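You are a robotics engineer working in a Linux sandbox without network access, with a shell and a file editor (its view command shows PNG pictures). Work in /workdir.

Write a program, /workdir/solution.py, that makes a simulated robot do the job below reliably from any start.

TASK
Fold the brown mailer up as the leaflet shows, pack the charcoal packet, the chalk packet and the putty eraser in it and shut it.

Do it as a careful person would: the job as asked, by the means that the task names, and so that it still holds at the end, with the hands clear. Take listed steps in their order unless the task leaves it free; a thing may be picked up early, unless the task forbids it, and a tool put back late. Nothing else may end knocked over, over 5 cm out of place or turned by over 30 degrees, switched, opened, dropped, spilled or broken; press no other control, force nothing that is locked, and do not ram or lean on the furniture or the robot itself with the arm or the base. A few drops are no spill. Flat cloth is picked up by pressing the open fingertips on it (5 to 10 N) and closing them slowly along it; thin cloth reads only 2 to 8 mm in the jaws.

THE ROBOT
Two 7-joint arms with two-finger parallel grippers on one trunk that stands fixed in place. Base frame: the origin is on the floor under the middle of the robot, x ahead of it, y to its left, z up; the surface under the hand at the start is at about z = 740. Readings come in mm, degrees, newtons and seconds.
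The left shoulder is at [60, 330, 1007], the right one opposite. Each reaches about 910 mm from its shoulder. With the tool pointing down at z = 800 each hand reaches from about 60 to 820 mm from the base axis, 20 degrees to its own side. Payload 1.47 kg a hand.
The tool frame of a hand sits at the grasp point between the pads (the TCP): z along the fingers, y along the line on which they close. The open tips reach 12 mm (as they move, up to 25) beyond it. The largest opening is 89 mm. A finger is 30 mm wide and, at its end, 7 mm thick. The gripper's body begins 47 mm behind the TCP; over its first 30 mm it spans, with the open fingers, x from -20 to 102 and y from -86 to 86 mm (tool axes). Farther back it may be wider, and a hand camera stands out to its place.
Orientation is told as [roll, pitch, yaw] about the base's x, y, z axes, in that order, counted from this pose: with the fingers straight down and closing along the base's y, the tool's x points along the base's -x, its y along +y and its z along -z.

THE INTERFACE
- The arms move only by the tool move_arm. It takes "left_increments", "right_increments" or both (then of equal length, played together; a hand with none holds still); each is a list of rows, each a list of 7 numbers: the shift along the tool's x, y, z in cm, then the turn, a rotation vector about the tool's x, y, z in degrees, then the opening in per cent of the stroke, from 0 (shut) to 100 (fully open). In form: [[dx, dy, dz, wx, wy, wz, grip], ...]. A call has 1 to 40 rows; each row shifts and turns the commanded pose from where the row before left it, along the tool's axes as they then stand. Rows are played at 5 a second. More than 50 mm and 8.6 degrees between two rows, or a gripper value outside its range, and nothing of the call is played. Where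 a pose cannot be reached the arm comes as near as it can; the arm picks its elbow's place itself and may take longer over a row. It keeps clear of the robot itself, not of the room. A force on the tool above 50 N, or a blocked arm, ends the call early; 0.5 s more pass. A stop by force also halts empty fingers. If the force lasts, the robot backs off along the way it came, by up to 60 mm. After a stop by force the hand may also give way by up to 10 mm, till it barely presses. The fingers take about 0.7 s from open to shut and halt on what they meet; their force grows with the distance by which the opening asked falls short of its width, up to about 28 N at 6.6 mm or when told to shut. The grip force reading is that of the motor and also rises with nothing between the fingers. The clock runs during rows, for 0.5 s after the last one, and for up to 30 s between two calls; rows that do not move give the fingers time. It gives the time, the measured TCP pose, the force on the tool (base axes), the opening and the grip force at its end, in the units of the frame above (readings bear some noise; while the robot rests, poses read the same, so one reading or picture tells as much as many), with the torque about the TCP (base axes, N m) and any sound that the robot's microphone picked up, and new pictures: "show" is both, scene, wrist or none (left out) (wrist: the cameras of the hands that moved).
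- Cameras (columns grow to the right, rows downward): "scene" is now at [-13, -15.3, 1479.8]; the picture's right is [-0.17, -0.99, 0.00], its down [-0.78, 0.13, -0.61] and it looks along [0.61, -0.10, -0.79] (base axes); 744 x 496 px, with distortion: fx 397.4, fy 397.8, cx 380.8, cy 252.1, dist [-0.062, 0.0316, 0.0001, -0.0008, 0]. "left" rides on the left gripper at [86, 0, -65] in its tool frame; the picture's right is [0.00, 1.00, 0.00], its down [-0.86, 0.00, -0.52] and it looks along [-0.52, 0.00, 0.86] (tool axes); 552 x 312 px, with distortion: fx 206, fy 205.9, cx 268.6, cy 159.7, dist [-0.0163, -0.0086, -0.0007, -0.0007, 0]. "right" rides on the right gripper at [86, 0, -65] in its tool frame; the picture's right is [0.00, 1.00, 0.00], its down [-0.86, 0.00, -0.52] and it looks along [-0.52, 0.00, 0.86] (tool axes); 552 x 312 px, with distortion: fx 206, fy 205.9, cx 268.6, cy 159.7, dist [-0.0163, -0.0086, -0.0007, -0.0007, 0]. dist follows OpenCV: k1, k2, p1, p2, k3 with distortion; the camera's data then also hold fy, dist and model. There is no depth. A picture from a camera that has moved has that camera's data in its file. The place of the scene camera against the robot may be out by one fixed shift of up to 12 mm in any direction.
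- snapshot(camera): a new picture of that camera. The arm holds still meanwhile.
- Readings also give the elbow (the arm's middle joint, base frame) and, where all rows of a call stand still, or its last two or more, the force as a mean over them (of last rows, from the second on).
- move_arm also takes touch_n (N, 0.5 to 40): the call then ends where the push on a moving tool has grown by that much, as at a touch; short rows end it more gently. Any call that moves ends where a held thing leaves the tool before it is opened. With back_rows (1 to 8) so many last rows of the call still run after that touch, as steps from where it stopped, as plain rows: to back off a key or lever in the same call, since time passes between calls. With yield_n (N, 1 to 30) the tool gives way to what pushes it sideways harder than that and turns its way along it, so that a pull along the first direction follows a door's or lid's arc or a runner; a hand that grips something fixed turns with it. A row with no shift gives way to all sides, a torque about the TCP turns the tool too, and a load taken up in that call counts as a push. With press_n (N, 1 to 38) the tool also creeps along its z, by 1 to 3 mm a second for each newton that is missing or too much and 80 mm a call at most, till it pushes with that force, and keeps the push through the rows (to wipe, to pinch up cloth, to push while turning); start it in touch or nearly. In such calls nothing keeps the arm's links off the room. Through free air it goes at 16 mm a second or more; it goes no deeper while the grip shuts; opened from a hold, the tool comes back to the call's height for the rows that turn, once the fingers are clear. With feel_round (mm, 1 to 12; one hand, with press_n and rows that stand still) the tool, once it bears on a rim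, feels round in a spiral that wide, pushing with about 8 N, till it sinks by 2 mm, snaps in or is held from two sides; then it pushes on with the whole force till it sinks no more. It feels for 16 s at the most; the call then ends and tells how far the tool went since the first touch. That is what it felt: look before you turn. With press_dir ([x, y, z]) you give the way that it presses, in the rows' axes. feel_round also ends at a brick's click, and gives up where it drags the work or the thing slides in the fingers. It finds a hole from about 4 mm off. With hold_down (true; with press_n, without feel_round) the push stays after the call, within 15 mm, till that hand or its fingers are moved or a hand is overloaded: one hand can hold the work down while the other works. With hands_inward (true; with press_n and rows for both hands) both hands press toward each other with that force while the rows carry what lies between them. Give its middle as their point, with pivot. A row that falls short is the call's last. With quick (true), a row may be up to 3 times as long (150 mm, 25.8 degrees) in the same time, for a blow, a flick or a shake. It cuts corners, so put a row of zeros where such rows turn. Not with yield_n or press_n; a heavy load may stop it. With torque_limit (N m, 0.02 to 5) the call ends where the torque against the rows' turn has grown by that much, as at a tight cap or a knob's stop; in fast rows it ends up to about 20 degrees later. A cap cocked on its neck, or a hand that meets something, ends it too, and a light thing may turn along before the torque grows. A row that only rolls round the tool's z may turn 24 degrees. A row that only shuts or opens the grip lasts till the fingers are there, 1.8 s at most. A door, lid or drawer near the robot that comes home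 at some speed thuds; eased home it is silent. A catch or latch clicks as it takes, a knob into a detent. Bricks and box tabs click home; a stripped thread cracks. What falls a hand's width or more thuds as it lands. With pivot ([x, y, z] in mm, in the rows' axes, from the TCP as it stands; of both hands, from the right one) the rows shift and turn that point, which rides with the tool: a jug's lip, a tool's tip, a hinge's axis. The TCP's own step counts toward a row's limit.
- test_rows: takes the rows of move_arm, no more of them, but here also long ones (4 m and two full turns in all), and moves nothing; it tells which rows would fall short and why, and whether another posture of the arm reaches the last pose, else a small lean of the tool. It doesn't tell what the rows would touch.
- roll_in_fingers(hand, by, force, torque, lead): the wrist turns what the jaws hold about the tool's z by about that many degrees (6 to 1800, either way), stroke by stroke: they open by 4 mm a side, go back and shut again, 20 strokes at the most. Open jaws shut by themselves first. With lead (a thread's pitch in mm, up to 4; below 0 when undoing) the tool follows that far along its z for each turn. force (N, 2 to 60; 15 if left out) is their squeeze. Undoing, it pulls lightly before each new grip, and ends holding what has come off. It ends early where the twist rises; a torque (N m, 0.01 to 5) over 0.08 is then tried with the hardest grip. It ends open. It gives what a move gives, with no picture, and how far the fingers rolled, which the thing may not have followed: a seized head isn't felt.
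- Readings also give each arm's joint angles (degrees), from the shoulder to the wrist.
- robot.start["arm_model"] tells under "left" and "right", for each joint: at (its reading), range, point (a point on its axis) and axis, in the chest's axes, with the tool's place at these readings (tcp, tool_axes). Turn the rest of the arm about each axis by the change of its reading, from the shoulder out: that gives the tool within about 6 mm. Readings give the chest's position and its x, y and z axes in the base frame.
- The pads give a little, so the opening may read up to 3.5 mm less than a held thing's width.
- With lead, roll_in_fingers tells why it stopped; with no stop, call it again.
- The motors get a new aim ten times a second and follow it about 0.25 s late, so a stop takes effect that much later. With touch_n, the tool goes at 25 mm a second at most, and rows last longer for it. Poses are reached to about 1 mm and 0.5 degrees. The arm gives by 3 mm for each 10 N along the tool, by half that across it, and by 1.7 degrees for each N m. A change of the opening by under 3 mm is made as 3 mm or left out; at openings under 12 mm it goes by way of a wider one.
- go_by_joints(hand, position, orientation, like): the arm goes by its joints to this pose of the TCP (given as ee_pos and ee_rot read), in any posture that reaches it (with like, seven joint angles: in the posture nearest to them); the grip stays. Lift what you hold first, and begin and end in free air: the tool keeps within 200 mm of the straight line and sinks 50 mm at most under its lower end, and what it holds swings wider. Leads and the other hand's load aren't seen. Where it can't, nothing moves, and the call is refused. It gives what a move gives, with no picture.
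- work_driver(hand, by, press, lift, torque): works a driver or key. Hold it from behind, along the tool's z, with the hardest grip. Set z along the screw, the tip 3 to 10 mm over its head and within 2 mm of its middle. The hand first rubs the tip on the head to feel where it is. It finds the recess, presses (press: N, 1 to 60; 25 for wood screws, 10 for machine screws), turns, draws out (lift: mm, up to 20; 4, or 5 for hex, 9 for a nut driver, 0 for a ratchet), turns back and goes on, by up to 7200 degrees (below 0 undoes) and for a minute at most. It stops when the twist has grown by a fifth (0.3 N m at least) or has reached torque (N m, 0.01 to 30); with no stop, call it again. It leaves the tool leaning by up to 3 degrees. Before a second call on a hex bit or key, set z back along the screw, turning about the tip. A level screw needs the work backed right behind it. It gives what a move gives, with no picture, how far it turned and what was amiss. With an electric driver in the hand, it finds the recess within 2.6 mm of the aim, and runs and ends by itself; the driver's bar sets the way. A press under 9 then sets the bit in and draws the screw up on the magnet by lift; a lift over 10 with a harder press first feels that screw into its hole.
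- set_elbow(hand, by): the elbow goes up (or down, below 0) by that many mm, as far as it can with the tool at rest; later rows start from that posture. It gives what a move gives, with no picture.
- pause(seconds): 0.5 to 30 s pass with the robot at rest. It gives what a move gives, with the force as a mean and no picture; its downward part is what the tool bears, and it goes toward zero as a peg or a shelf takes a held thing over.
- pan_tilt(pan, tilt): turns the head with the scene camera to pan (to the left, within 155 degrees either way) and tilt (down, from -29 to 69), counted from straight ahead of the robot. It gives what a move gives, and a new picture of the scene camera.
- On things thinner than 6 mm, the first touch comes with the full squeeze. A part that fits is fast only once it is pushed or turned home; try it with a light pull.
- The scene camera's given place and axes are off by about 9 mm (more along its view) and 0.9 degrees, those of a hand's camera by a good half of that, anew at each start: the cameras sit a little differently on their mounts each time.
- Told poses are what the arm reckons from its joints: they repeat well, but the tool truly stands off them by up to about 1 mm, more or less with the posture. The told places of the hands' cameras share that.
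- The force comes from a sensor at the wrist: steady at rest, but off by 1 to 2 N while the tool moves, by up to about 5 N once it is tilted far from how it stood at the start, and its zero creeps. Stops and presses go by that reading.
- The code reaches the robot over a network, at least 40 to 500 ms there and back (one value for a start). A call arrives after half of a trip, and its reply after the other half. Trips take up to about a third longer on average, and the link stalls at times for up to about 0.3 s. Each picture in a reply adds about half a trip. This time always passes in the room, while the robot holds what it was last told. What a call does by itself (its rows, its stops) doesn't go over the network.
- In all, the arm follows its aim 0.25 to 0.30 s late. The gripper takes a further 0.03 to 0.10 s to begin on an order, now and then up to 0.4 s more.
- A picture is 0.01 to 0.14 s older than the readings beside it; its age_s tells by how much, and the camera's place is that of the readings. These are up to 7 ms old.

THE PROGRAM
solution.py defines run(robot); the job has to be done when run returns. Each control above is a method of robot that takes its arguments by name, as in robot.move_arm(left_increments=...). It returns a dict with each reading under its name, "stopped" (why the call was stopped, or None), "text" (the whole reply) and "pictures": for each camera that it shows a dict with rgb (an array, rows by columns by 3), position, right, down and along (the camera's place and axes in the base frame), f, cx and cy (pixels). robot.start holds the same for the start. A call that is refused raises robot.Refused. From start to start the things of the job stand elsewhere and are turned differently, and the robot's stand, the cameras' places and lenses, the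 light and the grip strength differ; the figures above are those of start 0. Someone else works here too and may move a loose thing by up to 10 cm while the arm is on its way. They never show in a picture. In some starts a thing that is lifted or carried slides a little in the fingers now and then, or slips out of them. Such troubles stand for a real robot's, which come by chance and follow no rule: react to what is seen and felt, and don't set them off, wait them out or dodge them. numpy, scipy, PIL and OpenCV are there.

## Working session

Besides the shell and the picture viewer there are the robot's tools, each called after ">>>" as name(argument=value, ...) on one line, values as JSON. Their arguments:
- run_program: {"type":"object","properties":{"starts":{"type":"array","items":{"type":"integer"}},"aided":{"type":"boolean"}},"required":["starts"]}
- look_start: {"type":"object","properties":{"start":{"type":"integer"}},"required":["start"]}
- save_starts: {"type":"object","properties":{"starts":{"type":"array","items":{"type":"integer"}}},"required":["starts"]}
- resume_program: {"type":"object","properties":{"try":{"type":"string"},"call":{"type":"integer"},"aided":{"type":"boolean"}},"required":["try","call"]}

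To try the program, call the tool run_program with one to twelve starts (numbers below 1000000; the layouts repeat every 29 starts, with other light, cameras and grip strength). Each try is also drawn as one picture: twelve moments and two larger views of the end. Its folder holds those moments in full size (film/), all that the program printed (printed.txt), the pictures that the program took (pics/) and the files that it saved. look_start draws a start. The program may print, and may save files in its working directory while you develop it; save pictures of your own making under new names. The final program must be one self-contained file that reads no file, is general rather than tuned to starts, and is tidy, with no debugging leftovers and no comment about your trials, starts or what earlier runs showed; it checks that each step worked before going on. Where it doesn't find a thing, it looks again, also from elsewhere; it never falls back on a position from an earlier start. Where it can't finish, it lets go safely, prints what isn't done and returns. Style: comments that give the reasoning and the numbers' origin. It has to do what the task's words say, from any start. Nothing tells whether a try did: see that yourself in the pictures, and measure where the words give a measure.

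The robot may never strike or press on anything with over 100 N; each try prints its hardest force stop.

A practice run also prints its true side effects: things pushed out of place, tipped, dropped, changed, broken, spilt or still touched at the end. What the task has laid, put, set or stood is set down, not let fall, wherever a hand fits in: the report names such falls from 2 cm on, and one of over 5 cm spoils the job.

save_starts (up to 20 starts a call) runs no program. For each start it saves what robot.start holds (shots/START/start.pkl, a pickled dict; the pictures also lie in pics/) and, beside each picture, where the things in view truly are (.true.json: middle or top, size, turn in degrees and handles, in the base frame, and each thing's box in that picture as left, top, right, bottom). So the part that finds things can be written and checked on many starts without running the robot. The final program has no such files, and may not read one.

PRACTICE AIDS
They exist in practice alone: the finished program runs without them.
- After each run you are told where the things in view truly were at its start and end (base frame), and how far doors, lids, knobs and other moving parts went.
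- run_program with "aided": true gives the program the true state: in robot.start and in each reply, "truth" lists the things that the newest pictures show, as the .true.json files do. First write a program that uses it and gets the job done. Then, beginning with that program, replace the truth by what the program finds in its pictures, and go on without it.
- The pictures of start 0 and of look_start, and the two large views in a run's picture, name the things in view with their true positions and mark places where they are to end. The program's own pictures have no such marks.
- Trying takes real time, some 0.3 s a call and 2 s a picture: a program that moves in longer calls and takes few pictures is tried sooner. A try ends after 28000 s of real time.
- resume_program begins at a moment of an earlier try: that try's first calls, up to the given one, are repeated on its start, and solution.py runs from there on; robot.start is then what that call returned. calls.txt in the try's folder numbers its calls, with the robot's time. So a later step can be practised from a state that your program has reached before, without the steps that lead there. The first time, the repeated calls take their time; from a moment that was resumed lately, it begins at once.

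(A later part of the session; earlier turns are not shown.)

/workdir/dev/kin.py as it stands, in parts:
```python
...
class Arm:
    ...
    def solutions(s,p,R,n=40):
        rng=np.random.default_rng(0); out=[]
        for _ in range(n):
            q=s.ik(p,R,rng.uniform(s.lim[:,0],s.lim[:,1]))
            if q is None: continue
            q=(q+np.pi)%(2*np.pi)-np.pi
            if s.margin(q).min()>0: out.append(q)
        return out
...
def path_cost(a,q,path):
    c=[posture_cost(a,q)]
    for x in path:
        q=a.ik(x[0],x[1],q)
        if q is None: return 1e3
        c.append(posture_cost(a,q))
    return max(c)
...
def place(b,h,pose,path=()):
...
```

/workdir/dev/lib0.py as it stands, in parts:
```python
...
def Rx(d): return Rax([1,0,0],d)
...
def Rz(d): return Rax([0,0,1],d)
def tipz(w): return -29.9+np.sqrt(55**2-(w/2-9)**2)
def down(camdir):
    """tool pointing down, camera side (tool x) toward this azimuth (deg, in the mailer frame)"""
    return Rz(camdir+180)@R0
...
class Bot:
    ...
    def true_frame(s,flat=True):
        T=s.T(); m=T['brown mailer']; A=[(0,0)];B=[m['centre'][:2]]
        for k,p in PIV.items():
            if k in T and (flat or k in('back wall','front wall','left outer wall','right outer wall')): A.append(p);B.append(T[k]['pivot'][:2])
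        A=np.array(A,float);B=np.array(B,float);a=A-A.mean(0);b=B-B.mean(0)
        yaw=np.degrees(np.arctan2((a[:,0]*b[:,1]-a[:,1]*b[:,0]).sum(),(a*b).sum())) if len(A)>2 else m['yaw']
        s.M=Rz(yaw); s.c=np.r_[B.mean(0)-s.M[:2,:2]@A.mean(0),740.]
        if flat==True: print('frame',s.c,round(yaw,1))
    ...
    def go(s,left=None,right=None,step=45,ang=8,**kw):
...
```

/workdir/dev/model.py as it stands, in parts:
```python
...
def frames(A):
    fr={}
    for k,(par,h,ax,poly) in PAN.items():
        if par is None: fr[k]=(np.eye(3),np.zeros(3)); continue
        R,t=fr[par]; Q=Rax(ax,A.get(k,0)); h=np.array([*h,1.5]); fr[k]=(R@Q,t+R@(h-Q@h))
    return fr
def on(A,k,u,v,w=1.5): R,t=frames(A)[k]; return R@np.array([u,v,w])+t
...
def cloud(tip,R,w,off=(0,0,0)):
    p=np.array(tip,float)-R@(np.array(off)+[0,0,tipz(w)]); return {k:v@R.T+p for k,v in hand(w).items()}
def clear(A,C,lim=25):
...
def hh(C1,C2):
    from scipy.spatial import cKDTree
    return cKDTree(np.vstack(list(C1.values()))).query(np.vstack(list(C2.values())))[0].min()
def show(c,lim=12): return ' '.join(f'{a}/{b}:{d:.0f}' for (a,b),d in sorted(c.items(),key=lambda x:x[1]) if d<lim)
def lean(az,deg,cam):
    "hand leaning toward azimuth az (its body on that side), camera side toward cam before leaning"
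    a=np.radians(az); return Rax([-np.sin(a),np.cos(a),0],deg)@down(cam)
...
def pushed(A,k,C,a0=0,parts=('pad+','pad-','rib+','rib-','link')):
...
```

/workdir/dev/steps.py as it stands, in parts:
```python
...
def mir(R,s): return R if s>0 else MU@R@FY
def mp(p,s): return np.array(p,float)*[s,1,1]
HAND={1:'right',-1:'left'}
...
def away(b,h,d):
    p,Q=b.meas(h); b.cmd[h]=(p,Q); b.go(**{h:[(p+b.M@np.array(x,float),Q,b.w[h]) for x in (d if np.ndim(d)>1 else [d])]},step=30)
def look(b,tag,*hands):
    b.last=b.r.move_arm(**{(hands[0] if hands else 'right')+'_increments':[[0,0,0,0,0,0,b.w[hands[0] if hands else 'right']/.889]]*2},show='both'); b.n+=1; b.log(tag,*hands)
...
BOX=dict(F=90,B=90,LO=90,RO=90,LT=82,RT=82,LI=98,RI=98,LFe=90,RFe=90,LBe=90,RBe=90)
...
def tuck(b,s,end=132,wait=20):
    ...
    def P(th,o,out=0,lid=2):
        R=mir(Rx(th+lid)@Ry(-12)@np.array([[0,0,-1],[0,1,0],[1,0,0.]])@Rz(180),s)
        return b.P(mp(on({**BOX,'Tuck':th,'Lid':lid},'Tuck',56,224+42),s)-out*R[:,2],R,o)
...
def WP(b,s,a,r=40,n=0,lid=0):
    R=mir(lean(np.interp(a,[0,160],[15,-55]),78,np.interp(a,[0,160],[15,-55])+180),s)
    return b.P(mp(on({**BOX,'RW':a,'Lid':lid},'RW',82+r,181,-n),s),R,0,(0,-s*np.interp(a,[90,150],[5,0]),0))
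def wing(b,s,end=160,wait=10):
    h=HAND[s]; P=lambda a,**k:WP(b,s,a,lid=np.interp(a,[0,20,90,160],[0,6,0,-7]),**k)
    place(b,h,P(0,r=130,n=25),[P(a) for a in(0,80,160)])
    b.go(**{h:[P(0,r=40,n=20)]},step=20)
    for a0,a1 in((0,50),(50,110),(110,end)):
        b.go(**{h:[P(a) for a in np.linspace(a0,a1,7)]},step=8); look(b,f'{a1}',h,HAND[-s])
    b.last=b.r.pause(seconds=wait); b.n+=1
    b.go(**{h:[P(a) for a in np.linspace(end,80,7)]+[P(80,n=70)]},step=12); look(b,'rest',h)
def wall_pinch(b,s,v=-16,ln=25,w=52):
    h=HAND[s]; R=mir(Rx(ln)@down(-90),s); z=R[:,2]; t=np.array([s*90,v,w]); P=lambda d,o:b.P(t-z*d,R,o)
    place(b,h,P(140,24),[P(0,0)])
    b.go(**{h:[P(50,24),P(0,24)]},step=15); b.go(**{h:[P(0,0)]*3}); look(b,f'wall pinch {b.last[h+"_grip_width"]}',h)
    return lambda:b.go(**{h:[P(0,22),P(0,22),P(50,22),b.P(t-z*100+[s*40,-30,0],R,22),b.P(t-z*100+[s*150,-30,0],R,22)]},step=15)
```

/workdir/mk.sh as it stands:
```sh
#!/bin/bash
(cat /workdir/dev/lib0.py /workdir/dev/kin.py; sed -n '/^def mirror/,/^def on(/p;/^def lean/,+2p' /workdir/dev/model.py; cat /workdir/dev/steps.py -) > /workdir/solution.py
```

View /workdir/runs/058_start27/film.png

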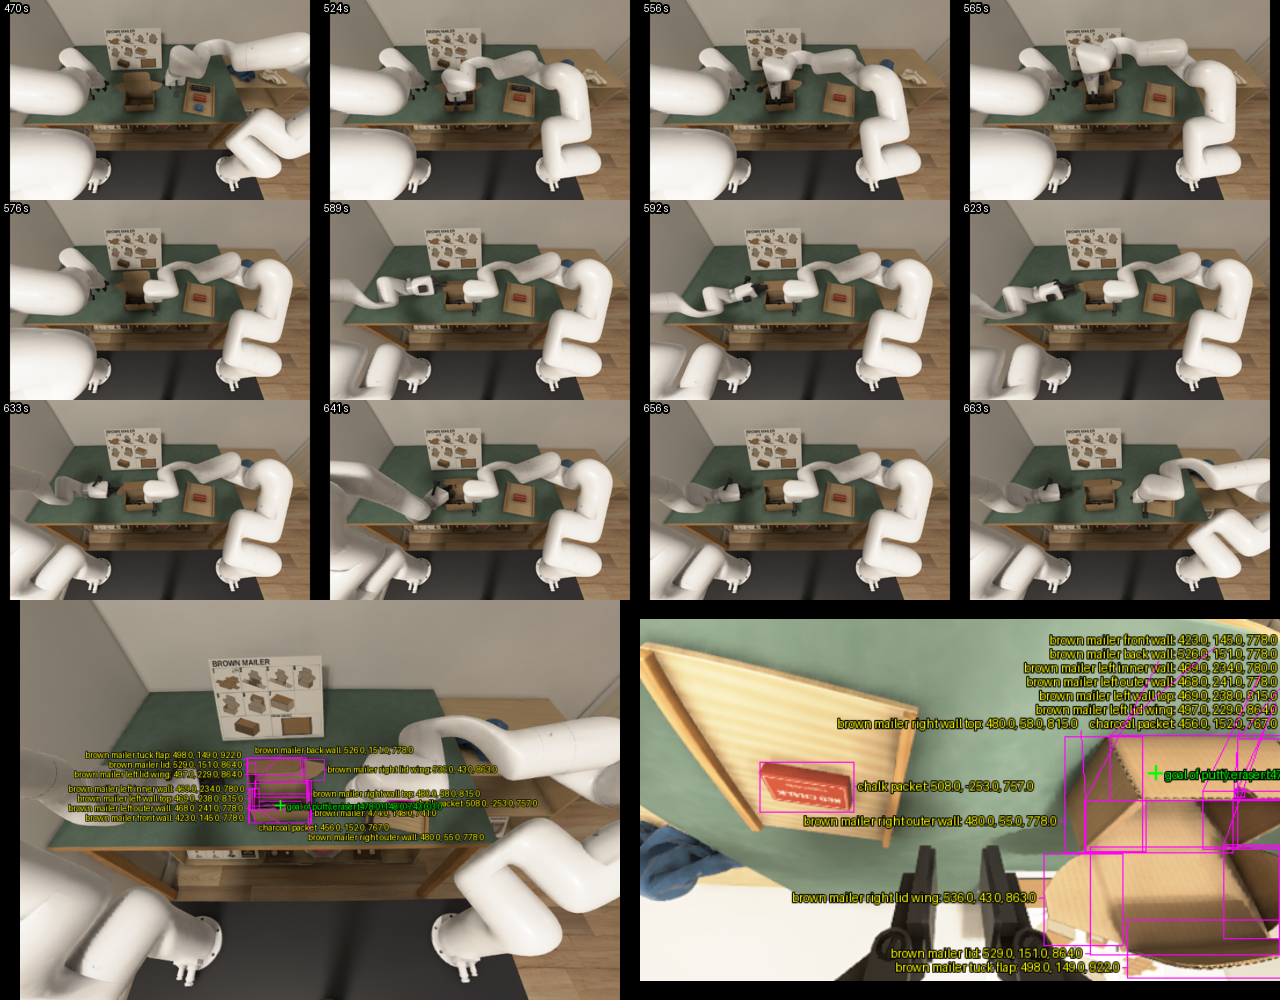

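```bash
cd /workdir
tail -3 runs/058_start27/calls.txt; sed -n '195,243p' runs/058_start27/calls.txt | head -60; sed -n '199,216p' runs/057_start27/calls.txt
```

```text
275 656.2 s move_arm
276 661.1 s move_arm
277 662.3 s move_arm
195 466.3 s move_arm
196 467.4 s move_arm
197 469.8 s move_arm
198 470.9 s move_arm
199 472.3 s move_arm
200 474.0 s move_arm
201 476.6 s go_by_joints
202 478.3 s move_arm
203 479.9 s move_arm
204 481.2 s move_arm
205 482.4 s move_arm
206 484.2 s move_arm
207 485.3 s move_arm
208 493.9 s move_arm
209 495.2 s move_arm
210 496.4 s move_arm
211 497.9 s move_arm
212 501.4 s move_arm
213 502.6 s move_arm
214 504.2 s move_arm
215 506.8 s go_by_joints
216 508.6 s move_arm
217 510.1 s move_arm
218 511.5 s move_arm
219 512.6 s move_arm
220 514.8 s move_arm
221 516.0 s move_arm
222 523.7 s move_arm
223 527.5 s move_arm
224 528.7 s move_arm
225 530.2 s move_arm
226 533.4 s move_arm
227 534.5 s move_arm
228 535.9 s move_arm
229 537.9 s go_by_joints
230 539.6 s move_arm
231 541.2 s move_arm
232 542.5 s move_arm
233 543.7 s move_arm
234 545.8 s move_arm
235 547.0 s move_arm
236 555.7 s move_arm
237 557.0 s move_arm
238 558.1 s move_arm
239 559.7 s move_arm
240 562.2 s move_arm
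241 563.4 s move_arm
242 564.8 s move_arm
243 566.3 s move_arm
199 472.3 s move_arm
200 474.0 s move_arm
201 476.6 s go_by_joints
202 478.3 s move_arm
203 479.9 s move_arm
204 481.2 s move_arm
205 482.4 s move_arm
206 484.5 s move_arm
207 485.7 s move_arm
208 494.2 s move_arm
209 498.0 s move_arm
210 499.1 s move_arm
211 500.7 s move_arm
212 504.2 s move_arm
213 505.4 s move_arm
214 506.9 s move_arm
215 509.6 s go_by_joints
216 511.3 s move_arm
```

```bash
cd /workdir && cat >> dev/steps.py <<'E'
def LP(b,s,L,th,lam,r,cam=0,u=0):
    "front pad corner on the tuck's outer face r from its hinge, rear pad corner on the lid's outer face"
    A={**BOX,'Lid':L,'Tuck':th}; f=on(A,'Tuck',u,224+r,0); Q,t=frames(A)['Lid']; n=Q[:,2]
    y=Rx(lam)@[0,1,0]; o=((t-f)@n)/(y@n)
    return b.P(f+y*o/2,mir(Rx(lam)@down(cam),s),o)
def shut(b,s):
    h=HAND[s]; P=lambda *x:LP(b,s,*x)
    p=P(0,78,0,46); top=(p[0]+[0,0,60],p[1],70)
    place(b,h,(p[0]+b.M@[s*120,0,110],p[1],70),[top,P(52,116,25,42)])
    b.go(**{h:[(p[0]+[0,0,110],p[1],70),top,(p[0]+[0,0,12]+b.M@[0,6,0],p[1],62),P(0,90,0,46)]},step=15); look(b,'on',h)
    for x in((0,116,0,48),(15,116,10,46),(30,116,18,44),(42,116,22,42),(52,116,25,40),(60,114,28,34)):
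        b.go(**{h:[P(*x)]},step=4); look(b,f'{x}',h)
E
./mk.sh <<'E'
def run(robot):
    b=Bot(robot); look(b,'start'); b.true_frame(False); print(b.c); b.w=dict(left=0,right=22)
    away(b,'left',[(-40,-20,80)])
    rel=wall_pinch(b,-1); b.true_frame(False); print(b.c)
    wing(b,1)
    rel(); look(b,'end'); b.true_frame(False)
    away(b,'right',[(30,0,120)])
    shut(b,1)
E
```

```text
(no output)
```

>>> resume_program(try="058_start27", call=277, aided=true)

```text
start 27: the program crashed; ended at 694 s after 15 calls; force stops 0; side effects: mailer right dust is still touched; mailer left side is still touched; mailer left inner is still touched; charcoal packet was let fall 4 cm into its place; picture: runs/059_start27/film.png
truly, at the start (base frame, mm): brown mailer middle [489.0, 147.0, 741.0], turned -90.0 degrees; charcoal packet middle [591.0, -275.0, 757.0], turned -101.0 degrees; brown mailer inside top [493.0, 147.0, 743.0], turned -90.0 degrees; chalk packet middle [507.0, -254.0, 757.0], turned -104.0 degrees; putty eraser middle [428.0, -234.0, 757.0], turned -107.0 degrees; brown mailer back wall middle [577.0, 147.0, 741.0], turned to -0.0 degrees (shut 90.0, open 0.0); brown mailer left back ear middle [575.0, 260.0, 741.0], turned to 0.0 degrees (shut 90.0, open 0.0); brown mailer left outer wall middle [489.0, 277.0, 741.0], turned to -0.0 degrees (shut 90.0, open 0.0); brown mailer lid middle [663.0, 147.0, 741.0], turned to -0.0 degrees (shut 90.0, open 0.0); brown mailer left lid wing middle [662.0, 256.0, 741.0], turned to 0.0 degrees (shut 90.0, open 0.0); brown mailer left wall top middle [489.0, 317.0, 741.0], turned to 0.0 degrees (shut 90.0, open 0.0); brown mailer front wall middle [401.0, 147.0, 741.0], turned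 to -0.0 degrees (shut 90.0, open 0.0); brown mailer right back ear middle [575.0, 35.0, 741.0], turned to 0.0 degrees (shut 90.0, open 0.0); brown mailer left front ear middle [402.0, 260.0, 741.0], turned to -0.0 degrees (shut 90.0, open 0.0); brown mailer right outer wall middle [488.0, 17.0, 741.0], turned to -0.0 degrees (shut 90.0, open 0.0); brown mailer left inner wall middle [489.0, 356.0, 741.0], turned to 0.0 degrees (shut 90.0, open 0.0)
truly, at the end (base frame, mm): brown mailer middle [476.0, 149.0, 742.0], turned -86.0 degrees; charcoal packet middle [458.0, 153.0, 767.0], turned -88.0 degrees; brown mailer inside top [480.0, 149.0, 743.0], turned -86.0 degrees; chalk packet middle [508.0, -253.0, 757.0], turned -102.0 degrees; brown mailer left wall top middle [469.0, 239.0, 815.0], turned to 81.0 degrees (shut 90.0, open 0.0); brown mailer right lid wing middle [521.0, 91.0, 865.0], turned to 141.2 degrees (shut 90.0, open 0.0); brown mailer left front ear middle [441.0, 237.0, 777.0], turned to 89.8 degrees (shut 90.0, open 0.0); brown mailer left inner wall middle [470.0, 236.0, 780.0], turned to 99.3 degrees (shut 90.0, open 0.0); brown mailer left outer wall middle [469.0, 242.0, 778.0], turned to 90.3 degrees (shut 90.0, open 0.0); brown mailer right wall top middle [482.0, 59.0, 816.0], turned to 83.7 degrees (shut 90.0, open 0.0); brown mailer left back ear middle [499.0, 241.0, 777.0], turned to 89.8 degrees (shut 90.0, open 0.0); brown mailer left lid wing middle [501.0, 231.0, 866.0], turned to 95.6 degrees (shut 90.0, open 0.0); brown mailer lid middle [533.0, 154.0, 865.0], turned to -4.4 degrees (shut 90.0, open 0.0); brown mailer tuck flap middle [506.0, 152.0, 924.0], turned to 78.1 degrees (shut 90.0, open 0.0); brown mailer front wall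 middle [424.0, 146.0, 778.0], turned to 90.3 degrees (shut 90.0, open 0.0); brown mailer right inner wall middle [482.0, 63.0, 780.0], turned to 95.7 degrees (shut 90.0, open 0.0)
truly, parts that move: brown mailer back wall turns from 90 (shut) to 0 (open) degrees: -0 at the start, -0 to 91 on the way, 89.1 at the end; brown mailer left back ear turns from 90 (shut) to 0 (open) degrees: 0 at the start, 0 to 89.9 on the way, 89.8 at the end; brown mailer left outer wall turns from 90 (shut) to 0 (open) degrees: -0 at the start, -0 to 90.3 on the way, 90.3 at the end; brown mailer lid turns from 90 (shut) to 0 (open) degrees: -0 at the start, -4.6 to 4.3 on the way, -4.4 at the end; brown mailer left lid wing turns from 90 (shut) to 0 (open) degrees: 0 at the start, -6 to 161.2 on the way, 95.6 at the end; brown mailer left wall top turns from 90 (shut) to 0 (open) degrees: 0 at the start, 0 to 81.1 on the way, 81 at the end; brown mailer front wall turns from 90 (shut) to 0 (open) degrees: -0 at the start, -0 to 90.4 on the way, 90.3 at the end; brown mailer right back ear turns from 90 (shut) to 0 (open) degrees: 0 at the start, 0 to 89.8 on the way, 89.5 at the end
[1] start B=89 F=90 LO=90 RO=90 Lid=-1 Tuck=78 LT=80.4 RT=83.7 LI=99.0 RI=95.7 LW=96 RW=-1 [474. 148. 741.]
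[474.2 148.  740. ]
posture [  73.5  -60.   -45.5  159.6  -64.1   64.9 -109.3] 1.0
[7] wall pinch 9.7 l:[-90.5 -16.   52.2] F[-0.8 -1.2  4.2] B=89 F=90 LO=90 RO=90 Lid=-1 Tuck=78 LFe=90 LT=80.8 RT=83.7 LI=99.5 RI=95.7 LW=96 [0.1 0.8 2. ]
[474.6 148.4 740. ]
posture [  32.4   56.1  -44.7   88.9   95.7  116.7 -140.4] 22.1
[12] 50 r:[110.1  23.6 128.5] F[ 1.5  0.5 -0.4] l:[-90.1 -16.6  52.1] F[-1.4 -1.9  2. ] B=91 F=90 LO=90 RO=90 LBe=90 LFe=90 LT=81.0 RT=83.7 LI=99.3 RI=95.7 LW=96 RW=46 [ 0.4 -0.6  2. ]
[14] 110 r:[ 71.9  18.1 132.1] F[ 2.4 -0.8 -0.2] l:[-90.4 -16.3  52.1] F[-1.8 -0.6  1.9] B=91 F=90 LO=90 RO=90 Tuck=78 LFe=90 LT=81.1 RT=83.7 LI=99.2 RI=95.7 LW=96 RW=114 [-0.6  0.4  2. ]
   > right hand out of reach, approached as far as the arm can: row 6 (row 6: joint 5, 7 at its end (1 is at the shoulder); short by 7.0 mm and 4.0 degrees)
Traceback (most recent call last):
  File "solution.py", line 375, in run
    wing(b,1)
    ~~~~^^^^^
  File "solution.py", line 351, in wing
    b.go(**{h:[P(a) for a in np.linspace(a0,a1,7)]},step=8); look(b,f'{a1}',h,HAND[-s])
    ~~~~^^^^^^^^^^^^^^^^^^^^^^^^^^^^^^^^^^^^^^^^^^^^^^^^^^^
  File "solution.py", line 76, in go
    if 'out of reach' in s.last['text']: raise RuntimeError('reach')
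                                         ^^^^^^^^^^^^^^^^^^^^^^^^^^^
RuntimeError: reach
```

```bash
cd /workdir && cat > /tmp/t.py <<'E'
exec(open('/workdir/dev/model.py').read()); exec(open('/workdir/dev/kin.py').read()); exec(open('/workdir/dev/steps.py').read())
st=pickle.load(open('/workdir/shots/27/start.pkl','rb')); arms={h:Arm(st,h) for h in('left','right')}
M=Rz(-90)
def P(c0,tip,R,w=0,off=(0,0,0)): Q=M@R; return (np.array(c0)+M@np.array(tip,float)-Q@(np.array(off)+[0,0,tipz(w)]),Q,w)
def cost(h,path):
    a=arms[h]; S=a.solutions(path[0][0],path[0][1],40)
    if not S: return 999,None
    q=min(S,key=lambda q:path_cost(a,q,path[1:])); return round(path_cost(a,q,path[1:]),1),q
for tilt,az1 in((78,-55),(62,-50),(50,-45)):
  for roll in(0,90,180,270):
    out=[]
    for s in(1,-1):
      for c0 in((470,147,740),(470,60,740)):
        path=[]
        for a in(0,55,110,160):
            az=np.interp(a,[0,160],[15,az1]); path.append(P(c0,mp(on({**BOX,'RW':a},'RW',122,181,0),s),mir(lean(az,tilt,az+180)@Rz(roll),s)))
        out.append(cost(HAND[s],path)[0])
    cl={}
    for a in(0,55,110,160):
        az=np.interp(a,[0,160],[15,az1]); C=cloud(on({**BOX,'RW':a},'RW',122,181,-6),lean(az,tilt,az+180)@Rz(roll),0)
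        for k,v in clear({**BOX,'Tuck':78,'RW':a},C).items():
            if not(k[1]=='RW' and k[0][:3] in('pad','rib')): cl[k]=min(v,cl.get(k,99))
    print(tilt,roll,out,show(cl))
E
time python3 /tmp/t.py
```

```text
78 0 [np.float64(27.2), np.float64(20.9), np.float64(9.5), np.float64(13.1)] link/RW:12
78 90 [np.float64(14.7), np.float64(8.9), np.float64(1.0), np.float64(2.9)] link/Tuck:2 pad-/Lid:11
78 180 [np.float64(22.0), np.float64(9.0), np.float64(0.6), np.float64(2.9)] cam/RO:6 cam/F:9 cam/RFe:9 link/RW:12
78 270 [np.float64(13.8), np.float64(9.0), np.float64(0.7), np.float64(2.9)] link/Tuck:2 pad+/Lid:11
62 0 [np.float64(12.4), np.float64(8.9), np.float64(4.8), np.float64(5.8)] body/Tuck:6 link/RW:10 pad+/Lid:12
62 90 [np.float64(12.3), np.float64(8.8), np.float64(5.2), np.float64(2.9)] link/Tuck:-1 body/Tuck:2 pad-/Lid:10 pad+/Lid:12
62 180 [np.float64(12.3), np.float64(8.8), np.float64(1.1), np.float64(4.6)] body/Tuck:6 link/RW:10 pad-/Lid:12
62 270 [np.float64(12.4), np.float64(9.3), np.float64(1.6), np.float64(3.0)] link/Tuck:-1 body/Tuck:2 pad+/Lid:10 pad-/Lid:12
50 0 [np.float64(4.1), np.float64(5.5), np.float64(1.7), np.float64(3.4)] body/Tuck:-0 link/Tuck:0 link/RW:10 pad+/Lid:10 pad+/Tuck:11
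50 90 [np.float64(6.7), np.float64(6.3), np.float64(1.7), np.float64(3.5)] link/Tuck:-1 body/Tuck:0 pad-/Lid:8 pad+/Lid:11
50 180 [np.float64(6.2), np.float64(5.2), np.float64(1.7), np.float64(3.4)] body/Tuck:-0 link/Tuck:0 link/RW:10 pad-/Lid:10 pad-/Tuck:11
50 270 [np.float64(5.9), np.float64(5.3), np.float64(1.7), np.float64(3.5)] link/Tuck:-1 body/Tuck:0 pad+/Lid:8 pad-/Lid:11
real	0m4.261s
user	0m4.311s
sys	0m0.060s
```

```bash
cd /workdir && python3 - <<'E'
s=open('dev/steps.py').read()
s=s.replace("R=mir(lean(np.interp(a,[0,160],[15,-55]),78,np.interp(a,[0,160],[15,-55])+180),s)","az=np.interp(a,[0,160],[12,-45]); R=mir(lean(az,50,az+180),s)")
s=s.replace("'RW',82+r,181,-n),s),R,0,(0,-s*np.interp(a,[90,150],[5,0]),0))","'RW',82+r,158,-n-2),s),R,0,(np.interp(a,[40,100],[0,-9]),-s*np.interp(a,[90,150],[5,2]),0))")
s=s.replace("place(b,h,P(0,r=130,n=25),[P(a) for a in(0,80,160)])","p=P(0,r=110,n=25); place(b,h,(p[0]+[0,0,40],*p[1:]),[P(a) for a in(0,80,160)])")
open('dev/steps.py','w').write(s)
E
cat > /tmp/t.py <<'E'
exec(open('/workdir/dev/model.py').read()); exec(open('/workdir/dev/kin.py').read()); exec(open('/workdir/dev/steps.py').read())
class B:
    def P(s,tip,R,w=0,off=(0,0,0)): return cloud(tip,R,w,off)
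b=B(); H=cloud((-90,-16,52),mir(Rx(25)@down(-90),-1),9)
for a in(0,30,60,90,120,140,160):
    C=WP(b,1,a); print(a,pushed({**BOX,'Tuck':72},'RW',C,a-20 if a>20 else 0),show(clear({**BOX,'Tuck':78,'RW':a},C),18),hh(C,H))
E
python3 /tmp/t.py
```

```text
0 8 rib-/RW:-1 link/RW:-1 pad-/RW:-0 pad+/RW:5 rib+/RW:13 175.04262404819468
30 36 rib-/RW:-1 pad-/RW:-1 pad+/RW:2 link/RW:6 rib+/RW:13 163.41294980508968
60 72 pad-/RW:-1 pad+/RW:-1 rib-/RW:-1 rib+/RW:9 link/RW:12 143.80946143511792
90 108 pad-/RW:-1 pad+/RW:-1 rib-/RW:-1 rib+/RW:4 link/RW:15 122.40540945912676
120 142 pad-/RW:-1 pad+/RW:-1 rib-/RW:-1 rib+/RW:-1 body/Tuck:15 link/RW:17 104.8759187573823
140 162 pad-/RW:-1 pad+/RW:-1 rib+/RW:-1 rib-/RW:-0 body/Tuck:4 pad+/Lid:13 rib+/Lid:13 link/RW:14 link/Tuck:15 pad-/Lid:17 95.64608647506168
160 180 pad-/RW:-1 pad+/RW:-1 rib+/RW:-1 body/Tuck:-1 rib-/RW:1 pad+/Lid:1 rib+/Lid:3 pad-/Lid:5 link/Tuck:6 link/RW:10 link/Lid:16 rib-/Lid:16 81.69799209171683
```

```bash
cd /workdir && sed -i 's/np.interp(a,\[40,100\],\[0,-9\])/np.interp(a,[20,70],[0,11])/; s/82+r,158,-n-2)/82+r,160,-n-1)/' dev/steps.py && python3 /tmp/t.py && ./mk.sh <<'E'
def run(robot):
    b=Bot(robot); look(b,'start'); b.true_frame(False); print(b.c); b.w=dict(left=0,right=22)
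    wing(b,1)
    s=-1; R=mir(Rx(25)@down(-90),s); z=R[:,2]; t=np.array([s*90,-16,52]); P=lambda d,o:b.P(t-z*d,R,o)
    b.go(left=[P(0,22),P(0,22),P(50,22),b.P(t-z*100+[s*40,-30,0],R,22),b.P(t-z*100+[s*150,-30,0],R,22)],step=15); look(b,'end'); b.true_frame(False)
    away(b,'right',[(30,0,120)])
    shut(b,1)
E
```

```text
0 8 rib-/RW:-1 pad-/RW:-1 link/RW:-0 pad+/RW:4 rib+/RW:12 174.5197743783661
30 36 pad-/RW:-1 rib-/RW:-1 pad+/RW:2 link/RW:6 rib+/RW:12 163.88388782862754
60 62 pad-/RW:-1 pad+/RW:3 rib-/RW:3 rib+/RW:14 link/RW:17 149.1210499504403
90 92 pad-/RW:0 pad+/RW:2 rib-/RW:8 rib+/RW:14 pad-/RT:17 pad+/RT:18 129.71135722717193
120 122 pad-/RW:0 pad+/RW:0 rib-/RW:10 rib+/RW:11 pad+/RT:16 pad-/RT:16 pad+/RI:17 pad-/RI:17 111.55279645366595
140 144 pad+/RW:-1 pad-/RW:-0 rib+/RW:7 rib-/RW:11 102.62660691128191
160 166 pad+/RW:-1 pad-/RW:-0 rib+/RW:4 pad+/Lid:9 rib-/RW:11 rib+/Lid:11 body/Tuck:12 pad-/Lid:13 88.57005296801933
```

>>> resume_program(try="059_start27", call=284, aided=true)

```text
start 27: the program crashed; ended at 732 s after 19 calls; force stops 0; side effects: charcoal packet was let fall 4 cm into its place; picture: runs/060_start27/film.png
truly, at the start (base frame, mm): brown mailer middle [489.0, 147.0, 741.0], turned -90.0 degrees; charcoal packet middle [591.0, -275.0, 757.0], turned -101.0 degrees; brown mailer inside top [493.0, 147.0, 743.0], turned -90.0 degrees; chalk packet middle [507.0, -254.0, 757.0], turned -104.0 degrees; putty eraser middle [428.0, -234.0, 757.0], turned -107.0 degrees; brown mailer back wall middle [577.0, 147.0, 741.0], turned to -0.0 degrees (shut 90.0, open 0.0); brown mailer left back ear middle [575.0, 260.0, 741.0], turned to 0.0 degrees (shut 90.0, open 0.0); brown mailer left outer wall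 middle [489.0, 277.0, 741.0], turned to -0.0 degrees (shut 90.0, open 0.0); brown mailer lid middle [663.0, 147.0, 741.0], turned to -0.0 degrees (shut 90.0, open 0.0); brown mailer left lid wing middle [662.0, 256.0, 741.0], turned to 0.0 degrees (shut 90.0, open 0.0); brown mailer left wall top middle [489.0, 317.0, 741.0], turned to 0.0 degrees (shut 90.0, open 0.0); brown mailer front wall middle [401.0, 147.0, 741.0], turned to -0.0 degrees (shut 90.0, open 0.0); brown mailer right back ear middle [575.0, 35.0, 741.0], turned to 0.0 degrees (shut 90.0, open 0.0); brown mailer left front ear middle [402.0, 260.0, 741.0], turned to -0.0 degrees (shut 90.0, open 0.0); brown mailer right outer wall middle [488.0, 17.0, 741.0], turned to -0.0 degrees (shut 90.0, open 0.0); brown mailer left inner wall middle [489.0, 356.0, 741.0], turned to 0.0 degrees (shut 90.0, open 0.0)
truly, at the end (base frame, mm): brown mailer middle [481.0, 150.0, 741.0], turned -86.0 degrees; charcoal packet middle [461.0, 156.0, 767.0], turned -89.0 degrees; brown mailer inside top [485.0, 150.0, 743.0], turned -86.0 degrees; brown mailer tuck flap middle [505.0, 151.0, 922.0], turned to 78.2 degrees (shut 90.0, open 0.0); brown mailer lid middle [535.0, 153.0, 864.0], turned to -1.3 degrees (shut 90.0, open 0.0); brown mailer left wall top middle [475.0, 240.0, 814.0], turned to 93.1 degrees (shut 90.0, open 0.0); brown mailer right lid wing middle [514.0, 73.0, 864.0], turned to 97.6 degrees (shut 90.0, open 0.0); brown mailer left lid wing middle [503.0, 231.0, 864.0], turned to 95.4 degrees (shut 90.0, open 0.0); brown mailer left front ear middle [447.0, 238.0, 776.0], turned to 89.5 degrees (shut 90.0, open 0.0); brown mailer left outer wall middle [475.0, 243.0, 778.0], turned to 89.6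 degrees (shut 90.0, open 0.0); brown mailer left inner wall middle [475.0, 236.0, 779.0], turned to 86.3 degrees (shut 90.0, open 0.0); brown mailer right wall top middle [487.0, 60.0, 815.0], turned to 83.7 degrees (shut 90.0, open 0.0); brown mailer front wall middle [430.0, 146.0, 778.0], turned to 90.3 degrees (shut 90.0, open 0.0); brown mailer back wall middle [533.0, 153.0, 778.0], turned to 89.2 degrees (shut 90.0, open 0.0); brown mailer right inner wall middle [487.0, 63.0, 780.0], turned to 95.7 degrees (shut 90.0, open 0.0); brown mailer right outer wall middle [487.0, 56.0, 778.0], turned to 89.6 degrees (shut 90.0, open 0.0)
truly, parts that move: brown mailer back wall turns from 90 (shut) to 0 (open) degrees: -0 at the start, -0 to 91.1 on the way, 89.2 at the end; brown mailer left back ear turns from 90 (shut) to 0 (open) degrees: 0 at the start, 0 to 0 on the way, 0 at the end; brown mailer left outer wall turns from 90 (shut) to 0 (open) degrees: -0 at the start, -0 to 90 on the way, 89.6 at the end; brown mailer lid turns from 90 (shut) to 0 (open) degrees: -0 at the start, -2.1 to 6.4 on the way, -1.3 at the end; brown mailer left lid wing turns from 90 (shut) to 0 (open) degrees: 0 at the start, 0 to 95.8 on the way, 95.4 at the end; brown mailer left wall top turns from 90 (shut) to 0 (open) degrees: 0 at the start, 0 to 94.2 on the way, 93.1 at the end; brown mailer front wall turns from 90 (shut) to 0 (open) degrees: -0 at the start, -0 to 90.3 on the way, 90.3 at the end; brown mailer right back ear turns from 90 (shut) to 0 (open) degrees: 0 at the start, 0 to 0 on the way, 0 at the end
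[1] start B=90 F=90 LO=90 RO=90 Tuck=79 LFe=90 LT=93.7 RT=83.7 LI=86.7 RI=95.7 LW=96 [481. 150. 742.]
[480.8 149.6 740. ]
posture [135.2 -89.2 -86.4  97.1 -46.2  65.3 -61.8] 3.8
[6] 50 r:[114.7  24.6 103.1] F[1.6 1.8 0.1] l:[-89.9 -22.3  52.4] F[-1.6 -2.9  2.3] B=91 F=90 LO=90 RO=90 Lid=6 LFe=90 LT=94.1 RT=83.7 RI=95.7 LW=95 RW=46 [ 0.5 -1.8  2. ]
[8] 110 r:[ 78.6  13.1 102.2] F[ 2.2 -0.6  0.2] l:[-90.2 -21.7  52.2] F[-1.5 -0.6  1.9] B=91 F=90 LO=90 RO=90 Lid=1 Tuck=78 LFe=90 LT=94.2 RT=83.7 RI=95.7 LW=95 RW=114 [-0.4  0.2  2. ]
[10] 160 r:[ 51.2  35.2 102. ] F[ 0.9 -1.9  0. ] l:[-90.1 -21.4  52.2] F[-0.7  1.   2. ] B=89 F=90 LO=90 RO=90 Lid=-2 Tuck=78 LFe=90 LT=94.2 RT=83.7 RI=95.7 LW=95 RW=163 [-0.3  1.2  2. ]
[13] rest r:[168.1  26.  100.6] F[ 0.4 -0.5  0. ] B=89 F=90 LO=90 RO=90 LFe=90 LT=94.2 RT=83.7 LI=86.2 RI=95.7 LW=95 RW=98 [-0.4  0.2  2. ]
[15] end B=89 F=90 RO=90 Lid=-1 Tuck=78 LFe=90 LT=93.1 RT=83.7 RI=95.7 LW=95 RW=98 [-0.4  0.2  1. ]
posture [ 36.6  22.4   2.3  72.6  -0.9  85.  125. ] 6.4
   > right hand out of reach, approached as far as the arm can: row 8 (row 8: the arm is stretched; short by 9.0 mm and 0.0 degrees)
Traceback (most recent call last):
  File "solution.py", line 377, in run
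    shut(b,1)
    ~~~~^^^^^
  File "solution.py", line 368, in shut
    b.go(**{h:[(p[0]+[0,0,110],p[1],70),top,(p[0]+[0,0,12]+b.M@[0,6,0],p[1],62),P(0,90,0,46)]},step=15); look(b,'on',h)
    ~~~~^^^^^^^^^^^^^^^^^^^^^^^^^^^^^^^^^^^^^^^^^^^^^^^^^^^^^^^^^^^^^^^^^^^^^^^^^^^^^^^^^^^^^^^^^^^^^^^
  File "solution.py", line 76, in go
    if 'out of reach' in s.last['text']: raise RuntimeError('reach')
                                         ^^^^^^^^^^^^^^^^^^^^^^^^^^^
RuntimeError: reach
```

```bash
cd /workdir && ./mk.sh <<'E'
def run(robot):
    b=Bot(robot); look(b,'start'); b.true_frame(False); print(b.c); b.w=dict(left=22,right=0)
    away(b,'right',[(100,0,60)])
    shut(b,-1)
E
```

```text
(no output)
```

>>> resume_program(try="060_start27", call=299, aided=true)

```text
start 27: the program ran to its end; ended at 758 s after 19 calls; force stops 0; side effects: mailer lid is still touched; mailer flap is still touched; charcoal packet was let fall 4 cm into its place; picture: runs/061_start27/film.png
truly, at the start (base frame, mm): brown mailer middle [489.0, 147.0, 741.0], turned -90.0 degrees; charcoal packet middle [591.0, -275.0, 757.0], turned -101.0 degrees; brown mailer inside top [493.0, 147.0, 743.0], turned -90.0 degrees; chalk packet middle [507.0, -254.0, 757.0], turned -104.0 degrees; putty eraser middle [428.0, -234.0, 757.0], turned -107.0 degrees; brown mailer back wall middle [577.0, 147.0, 741.0], turned to -0.0 degrees (shut 90.0, open 0.0); brown mailer left back ear middle [575.0, 260.0, 741.0], turned to 0.0 degrees (shut 90.0, open 0.0); brown mailer left outer wall middle [489.0, 277.0, 741.0], turned to -0.0 degrees (shut 90.0, open 0.0); brown mailer lid middle [663.0, 147.0, 741.0], turned to -0.0 degrees (shut 90.0, open 0.0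); brown mailer left lid wing middle [662.0, 256.0, 741.0], turned to 0.0 degrees (shut 90.0, open 0.0); brown mailer left wall top middle [489.0, 317.0, 741.0], turned to 0.0 degrees (shut 90.0, open 0.0); brown mailer front wall middle [401.0, 147.0, 741.0], turned to -0.0 degrees (shut 90.0, open 0.0); brown mailer right back ear middle [575.0, 35.0, 741.0], turned to 0.0 degrees (shut 90.0, open 0.0); brown mailer left front ear middle [402.0, 260.0, 741.0], turned to -0.0 degrees (shut 90.0, open 0.0); brown mailer right outer wall middle [488.0, 17.0, 741.0], turned to -0.0 degrees (shut 90.0, open 0.0); brown mailer left inner wall middle [489.0, 356.0, 741.0], turned to 0.0 degrees (shut 90.0, open 0.0)
truly, at the end (base frame, mm): brown mailer middle [482.0, 149.0, 741.0], turned -86.0 degrees; charcoal packet middle [462.0, 155.0, 767.0], turned -89.0 degrees; chalk packet middle [508.0, -253.0, 757.0], turned -102.0 degrees; brown mailer tuck flap middle [442.0, 147.0, 834.0], turned to 112.5 degrees (shut 90.0, open 0.0); brown mailer lid middle [489.0, 150.0, 841.0], turned to 57.5 degrees (shut 90.0, open 0.0); brown mailer front wall middle [430.0, 146.0, 778.0], turned to 90.3 degrees (shut 90.0, open 0.0); brown mailer right lid wing middle [481.0, 71.0, 817.0], turned to 97.2 degrees (shut 90.0, open 0.0); brown mailer left lid wing middle [470.0, 228.0, 817.0], turned to 95.4 degrees (shut 90.0, open 0.0); brown mailer right wall top middle [488.0, 59.0, 815.0], turned to 83.7 degrees (shut 90.0, open 0.0); brown mailer left wall top middle [475.0, 239.0, 814.0], turned to 93.2 degrees (shut 90.0, open 0.0); brown mailer back wall middle [532.0, 153.0, 778.0], turned to 91.1 degrees (shut 90.0, open 0.0); brown mailer right inner wall middle [487.0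, 63.0, 780.0], turned to 95.7 degrees (shut 90.0, open 0.0); brown mailer left front ear middle [447.0, 237.0, 776.0], turned to 89.5 degrees (shut 90.0, open 0.0); brown mailer left inner wall middle [476.0, 236.0, 779.0], turned to 86.3 degrees (shut 90.0, open 0.0); brown mailer right outer wall middle [488.0, 56.0, 778.0], turned to 89.7 degrees (shut 90.0, open 0.0); brown mailer left outer wall middle [475.0, 243.0, 778.0], turned to 89.6 degrees (shut 90.0, open 0.0)
truly, parts that move: brown mailer back wall turns from 90 (shut) to 0 (open) degrees: -0 at the start, -0 to 91.1 on the way, 91.1 at the end; brown mailer left back ear turns from 90 (shut) to 0 (open) degrees: 0 at the start, 0 to 89.5 on the way, 89.5 at the end; brown mailer left outer wall turns from 90 (shut) to 0 (open) degrees: -0 at the start, -0 to 90 on the way, 89.6 at the end; brown mailer lid turns from 90 (shut) to 0 (open) degrees: -0 at the start, -2.4 to 57.5 on the way, 57.5 at the end; brown mailer left lid wing turns from 90 (shut) to 0 (open) degrees: 0 at the start, 0 to 95.5 on the way, 95.4 at the end; brown mailer left wall top turns from 90 (shut) to 0 (open) degrees: 0 at the start, 0 to 94.2 on the way, 93.2 at the end; brown mailer front wall turns from 90 (shut) to 0 (open) degrees: -0 at the start, -0 to 90.3 on the way, 90.3 at the end; brown mailer right back ear turns from 90 (shut) to 0 (open) degrees: 0 at the start, 0 to 0 on the way, 0 at the end
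[1] start B=89 F=90 RO=90 Lid=-1 Tuck=78 LFe=90 LT=93.2 RT=83.7 RI=95.7 LW=95 RW=97 [481. 149. 741.]
[481.  149.2 740. ]
posture [ 18.   -6.5  -9.8 109.   -1.1  77.4 102.3] 5.0
[6] on l:[ -0.3  29.1 175.5] F[-0.2 -0.1  0.7] B=89 F=90 Lid=1 Tuck=90 LBe=90 LT=93.2 RT=83.7 LI=86.3 RI=95.7 LW=95 RW=97 [0.3 0.  1. ]
[8] (0, 116, 0, 48) l:[ -0.5  30.2 154.6] F[-0.3 -0.6  1.2] B=89 F=90 Lid=2 Tuck=114 LBe=90 LT=93.2 RT=83.7 LI=86.3 RI=95.7 LW=95 RW=97 [0.3 0.  1. ]
[10] (15, 116, 10, 46) l:[ -0.1  11.8 146.7] F[ 0.1 -0.7  4. ] B=91 F=90 LO=90 Lid=13 Tuck=114 LT=93.2 RT=83.7 LI=86.3 RI=95.7 LW=95 RW=97 [0.3 0.  1. ]
   resume 6 stopped in row 6 (left hand): the held thing left the tool; 
[13] (30, 116, 18, 44) l:[  0.2  -3.9 132.7] F[-1.   0.2  4.2] B=91 F=90 RO=90 Lid=28 Tuck=114 LT=93.2 RT=83.7 LI=86.3 RI=95.7 LW=95 RW=97 [0.3 1.  1. ]
[15] (42, 116, 22, 42) l:[  0.7 -12.7 119.8] F[-0.9 -0.4  4.7] B=91 F=90 RO=90 Lid=39 Tuck=113 LT=93.2 RT=83.7 LI=86.3 RI=95.7 LW=95 RW=97 [0.3 1.  1. ]
[17] (52, 116, 25, 40) l:[  0.4 -18.  107.4] F[ 0.6 -1.7  4.8] B=91 F=90 RO=90 Lid=50 Tuck=113 LFe=90 LT=93.2 RT=83.7 LI=86.3 RI=95.7 LW=95 RW=97 [0.3 1.  1. ]
[19] (60, 114, 28, 34) l:[  0.3 -22.8  99.7] F[-0.1  1.   2.6] B=91 F=90 RO=90 Lid=58 Tuck=112 LFe=90 LT=93.2 RT=83.7 LI=86.3 RI=95.7 LW=95 RW=97 [0.3 1.  1. ]
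```

```bash
cd /workdir
cat >> dev/steps.py <<'E'
def shut2(b,s,cam=0):
    h=HAND[s]
    P=lambda L,o,lam,r=75,n=0:b.P(on({**BOX,'Lid':L},'Lid',0,124.5+r,-n),mir(Rx(lam)@down(cam),s),o,b_off(s,o,cam))
    for x in((64,75,26),(72,85,20),(80,88,15),(88,88,12)):
        b.go(**{h:[P(*x)]},step=3); look(b,f'{x}',h)
    b.go(**{h:[P(88,88,12,n=60)]},step=8); look(b,'released',h)
def b_off(s,o,cam): return (0,np.sign(mir(down(cam),s)[1,1])*o/2,0)
E
./mk.sh <<'E'
def run(robot):
    b=Bot(robot); look(b,'start'); b.true_frame(False); print(b.c); b.w=dict(left=robot.start['left_grip_width'],right=0); print(b.w)
    shut2(b,-1)
    b.last=b.r.pause(seconds=10); look(b,'later')
E
python3 -c "
import cv2,glob,numpy as np
f=sorted(glob.glob('runs/061_start27/pics/*_left.png'))[-1]; a=cv2.imread(f); s=cv2.imread(f.replace('left','scene'))[130:330,220:480]
cv2.imwrite('/tmp/a.png',np.hstack([cv2.resize(a,None,fx=1.3,fy=1.3)[:400],cv2.resize(s,None,fx=2,fy=2)]))"
```

```text
(no output)
```

View /tmp/a.png

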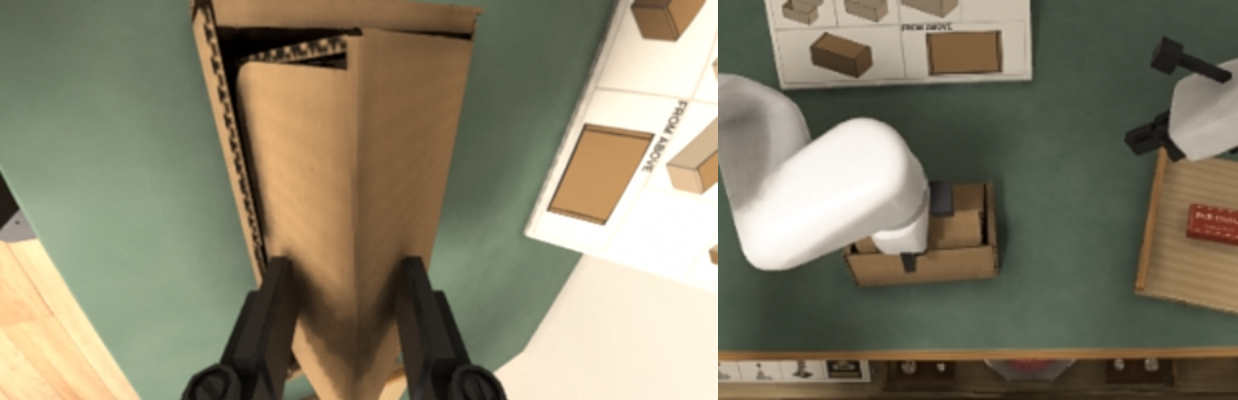

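>>> resume_program(try="061_start27", call=318, aided=true)

```text
start 27: the program ran to its end; ended at 788 s after 13 calls; force stops 0; side effects: charcoal packet was let fall 4 cm into its place; picture: runs/062_start27/film.png
truly, at the start (base frame, mm): brown mailer middle [489.0, 147.0, 741.0], turned -90.0 degrees; charcoal packet middle [591.0, -275.0, 757.0], turned -101.0 degrees; brown mailer inside top [493.0, 147.0, 743.0], turned -90.0 degrees; chalk packet middle [507.0, -254.0, 757.0], turned -104.0 degrees; putty eraser middle [428.0, -234.0, 757.0], turned -107.0 degrees; brown mailer back wall middle [577.0, 147.0, 741.0], turned to -0.0 degrees (shut 90.0, open 0.0); brown mailer left back ear middle [575.0, 260.0, 741.0], turned to 0.0 degrees (shut 90.0, open 0.0); brown mailer left outer wall middle [489.0, 277.0, 741.0], turned to -0.0 degrees (shut 90.0, open 0.0); brown mailer lid middle [663.0, 147.0, 741.0], turned to -0.0 degrees (shut 90.0, open 0.0); brown mailer left lid wing middle [662.0, 256.0, 741.0], turned to 0.0 degrees (shut 90.0, open 0.0); brown mailer left wall top middle [489.0, 317.0, 741.0], turned to 0.0 degrees (shut 90.0, open 0.0); brown mailer front wall middle [401.0, 147.0, 741.0], turned to -0.0 degrees (shut 90.0, open 0.0); brown mailer right back ear middle [575.0, 35.0, 741.0], turned to 0.0 degrees (shut 90.0, open 0.0); brown mailer left front ear middle [402.0, 260.0, 741.0], turned to -0.0 degrees (shut 90.0, open 0.0); brown mailer right outer wall middle [488.0, 17.0, 741.0], turned to -0.0 degrees (shut 90.0, open 0.0); brown mailer left inner wall middle [489.0, 356.0, 741.0], turned to 0.0 degrees (shut 90.0, open 0.0)
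truly, at the end (base frame, mm): brown mailer middle [471.0, 149.0, 741.0], turned -86.0 degrees; chalk packet middle [508.0, -253.0, 757.0], turned -102.0 degrees; brown mailer lid middle [472.0, 149.0, 824.0], turned to 78.5 degrees (shut 90.0, open 0.0); brown mailer tuck flap middle [423.0, 146.0, 800.0], turned to 99.7 degrees (shut 90.0, open 0.0); brown mailer front wall middle [419.0, 146.0, 778.0], turned to 89.5 degrees (shut 90.0, open 0.0); brown mailer right wall top middle [476.0, 59.0, 815.0], turned to 83.7 degrees (shut 90.0, open 0.0); brown mailer left wall top middle [465.0, 239.0, 814.0], turned to 93.2 degrees (shut 90.0, open 0.0); brown mailer right lid wing middle [473.0, 70.0, 797.0], turned to 97.2 degrees (shut 90.0, open 0.0); brown mailer left lid wing middle [463.0, 231.0, 797.0], turned to 89.8 degrees (shut 90.0, open 0.0); brown mailer left front ear middle [436.0, 237.0, 777.0], turned to 89.5 degrees (shut 90.0, open 0.0); brown mailer left inner wall middle [465.0, 235.0, 779.0], turned to 86.3 degrees (shut 90.0, open 0.0); brown mailer back wall middle [521.0, 152.0, 778.0], turned to 91.0 degrees (shut 90.0, open 0.0); brown mailer right outer wall middle [476.0, 56.0, 778.0], turned to 89.7 degrees (shut 90.0, open 0.0); brown mailer left outer wall middle [465.0, 242.0, 778.0], turned to 89.6 degrees (shut 90.0, open 0.0); goods board middle [511.0, -255.0, 750.0], turned -104.0 degrees
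truly, parts that move: brown mailer back wall turns from 90 (shut) to 0 (open) degrees: -0 at the start, -0 to 91.1 on the way, 91 at the end; brown mailer left back ear turns from 90 (shut) to 0 (open) degrees: 0 at the start, 0 to 89.5 on the way, 89.5 at the end; brown mailer left outer wall turns from 90 (shut) to 0 (open) degrees: -0 at the start, -0 to 89.6 on the way, 89.6 at the end; brown mailer lid turns from 90 (shut) to 0 (open) degrees: -0 at the start, -1.3 to 85 on the way, 78.5 at the end; brown mailer left lid wing turns from 90 (shut) to 0 (open) degrees: 0 at the start, 0 to 95.4 on the way, 89.8 at the end; brown mailer left wall top turns from 90 (shut) to 0 (open) degrees: 0 at the start, 0 to 93.2 on the way, 93.2 at the end; brown mailer front wall turns from 90 (shut) to 0 (open) degrees: -0 at the start, -0 to 90.3 on the way, 89.5 at the end; brown mailer right back ear turns from 90 (shut) to 0 (open) degrees: 0 at the start, 0 to 0 on the way, 0 at the end
[1] start B=91 F=90 LO=90 RO=90 Lid=58 Tuck=112 LFe=90 LT=93.2 RT=83.7 LI=86.3 RI=95.7 LW=95 RW=97 [482. 149. 741.]
[481.6 149.2 740. ]
{'left': 40.5, 'right': 0}
[3] (64, 75, 26) l:[ -0.4 -48.6  92.7] F[0.3 1.7 2.8] B=91 F=90 LO=90 RO=90 Lid=57 Tuck=109 LFe=90 LT=93.2 RT=83.7 LI=86.3 RI=95.7 LW=95 RW=97 [-0.4 -8.6  2. ]
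[5] (72, 85, 20) l:[ -0.5 -59.2  85.1] F[-0.7 -0.3  3.5] B=91 F=90 LO=90 RO=90 Lid=66 Tuck=107 LFe=90 LT=93.2 RT=83.7 LI=86.3 RI=95.7 LW=95 RW=97 [ -0.5 -10.6   1. ]
[7] (80, 88, 15) l:[ -0.7 -64.1  77.4] F[-0.4  0.   1.2] B=91 F=90 LO=90 RO=90 Lid=76 Tuck=101 LFe=90 LT=93.2 RT=83.7 LI=86.3 LW=94 RW=97 [ -0.5 -10.6   1. ]
[9] (88, 88, 12) l:[ -0.5 -66.3  70.3] F[ 0.1 -0.1  2.4] B=91 F=90 LO=90 RO=90 Lid=85 Tuck=94 LFe=90 LT=93.2 RT=83.7 LI=86.3 LW=90 RW=97 [ -0.5 -10.6   1. ]
[11] released l:[ -0.4 -64.4 128.9] F[-0.1 -0.1  0. ] B=91 F=90 LO=90 RO=90 Lid=78 Tuck=100 LFe=90 LT=93.2 RT=83.7 LI=86.3 LW=90 RW=97 [ -0.5 -10.6   1. ]
[12] later B=91 F=90 LO=90 RO=90 Lid=78 Tuck=100 LFe=90 LT=93.2 RT=83.7 LI=86.3 LW=90 RW=97 [ -0.5 -10.6   1. ]
```

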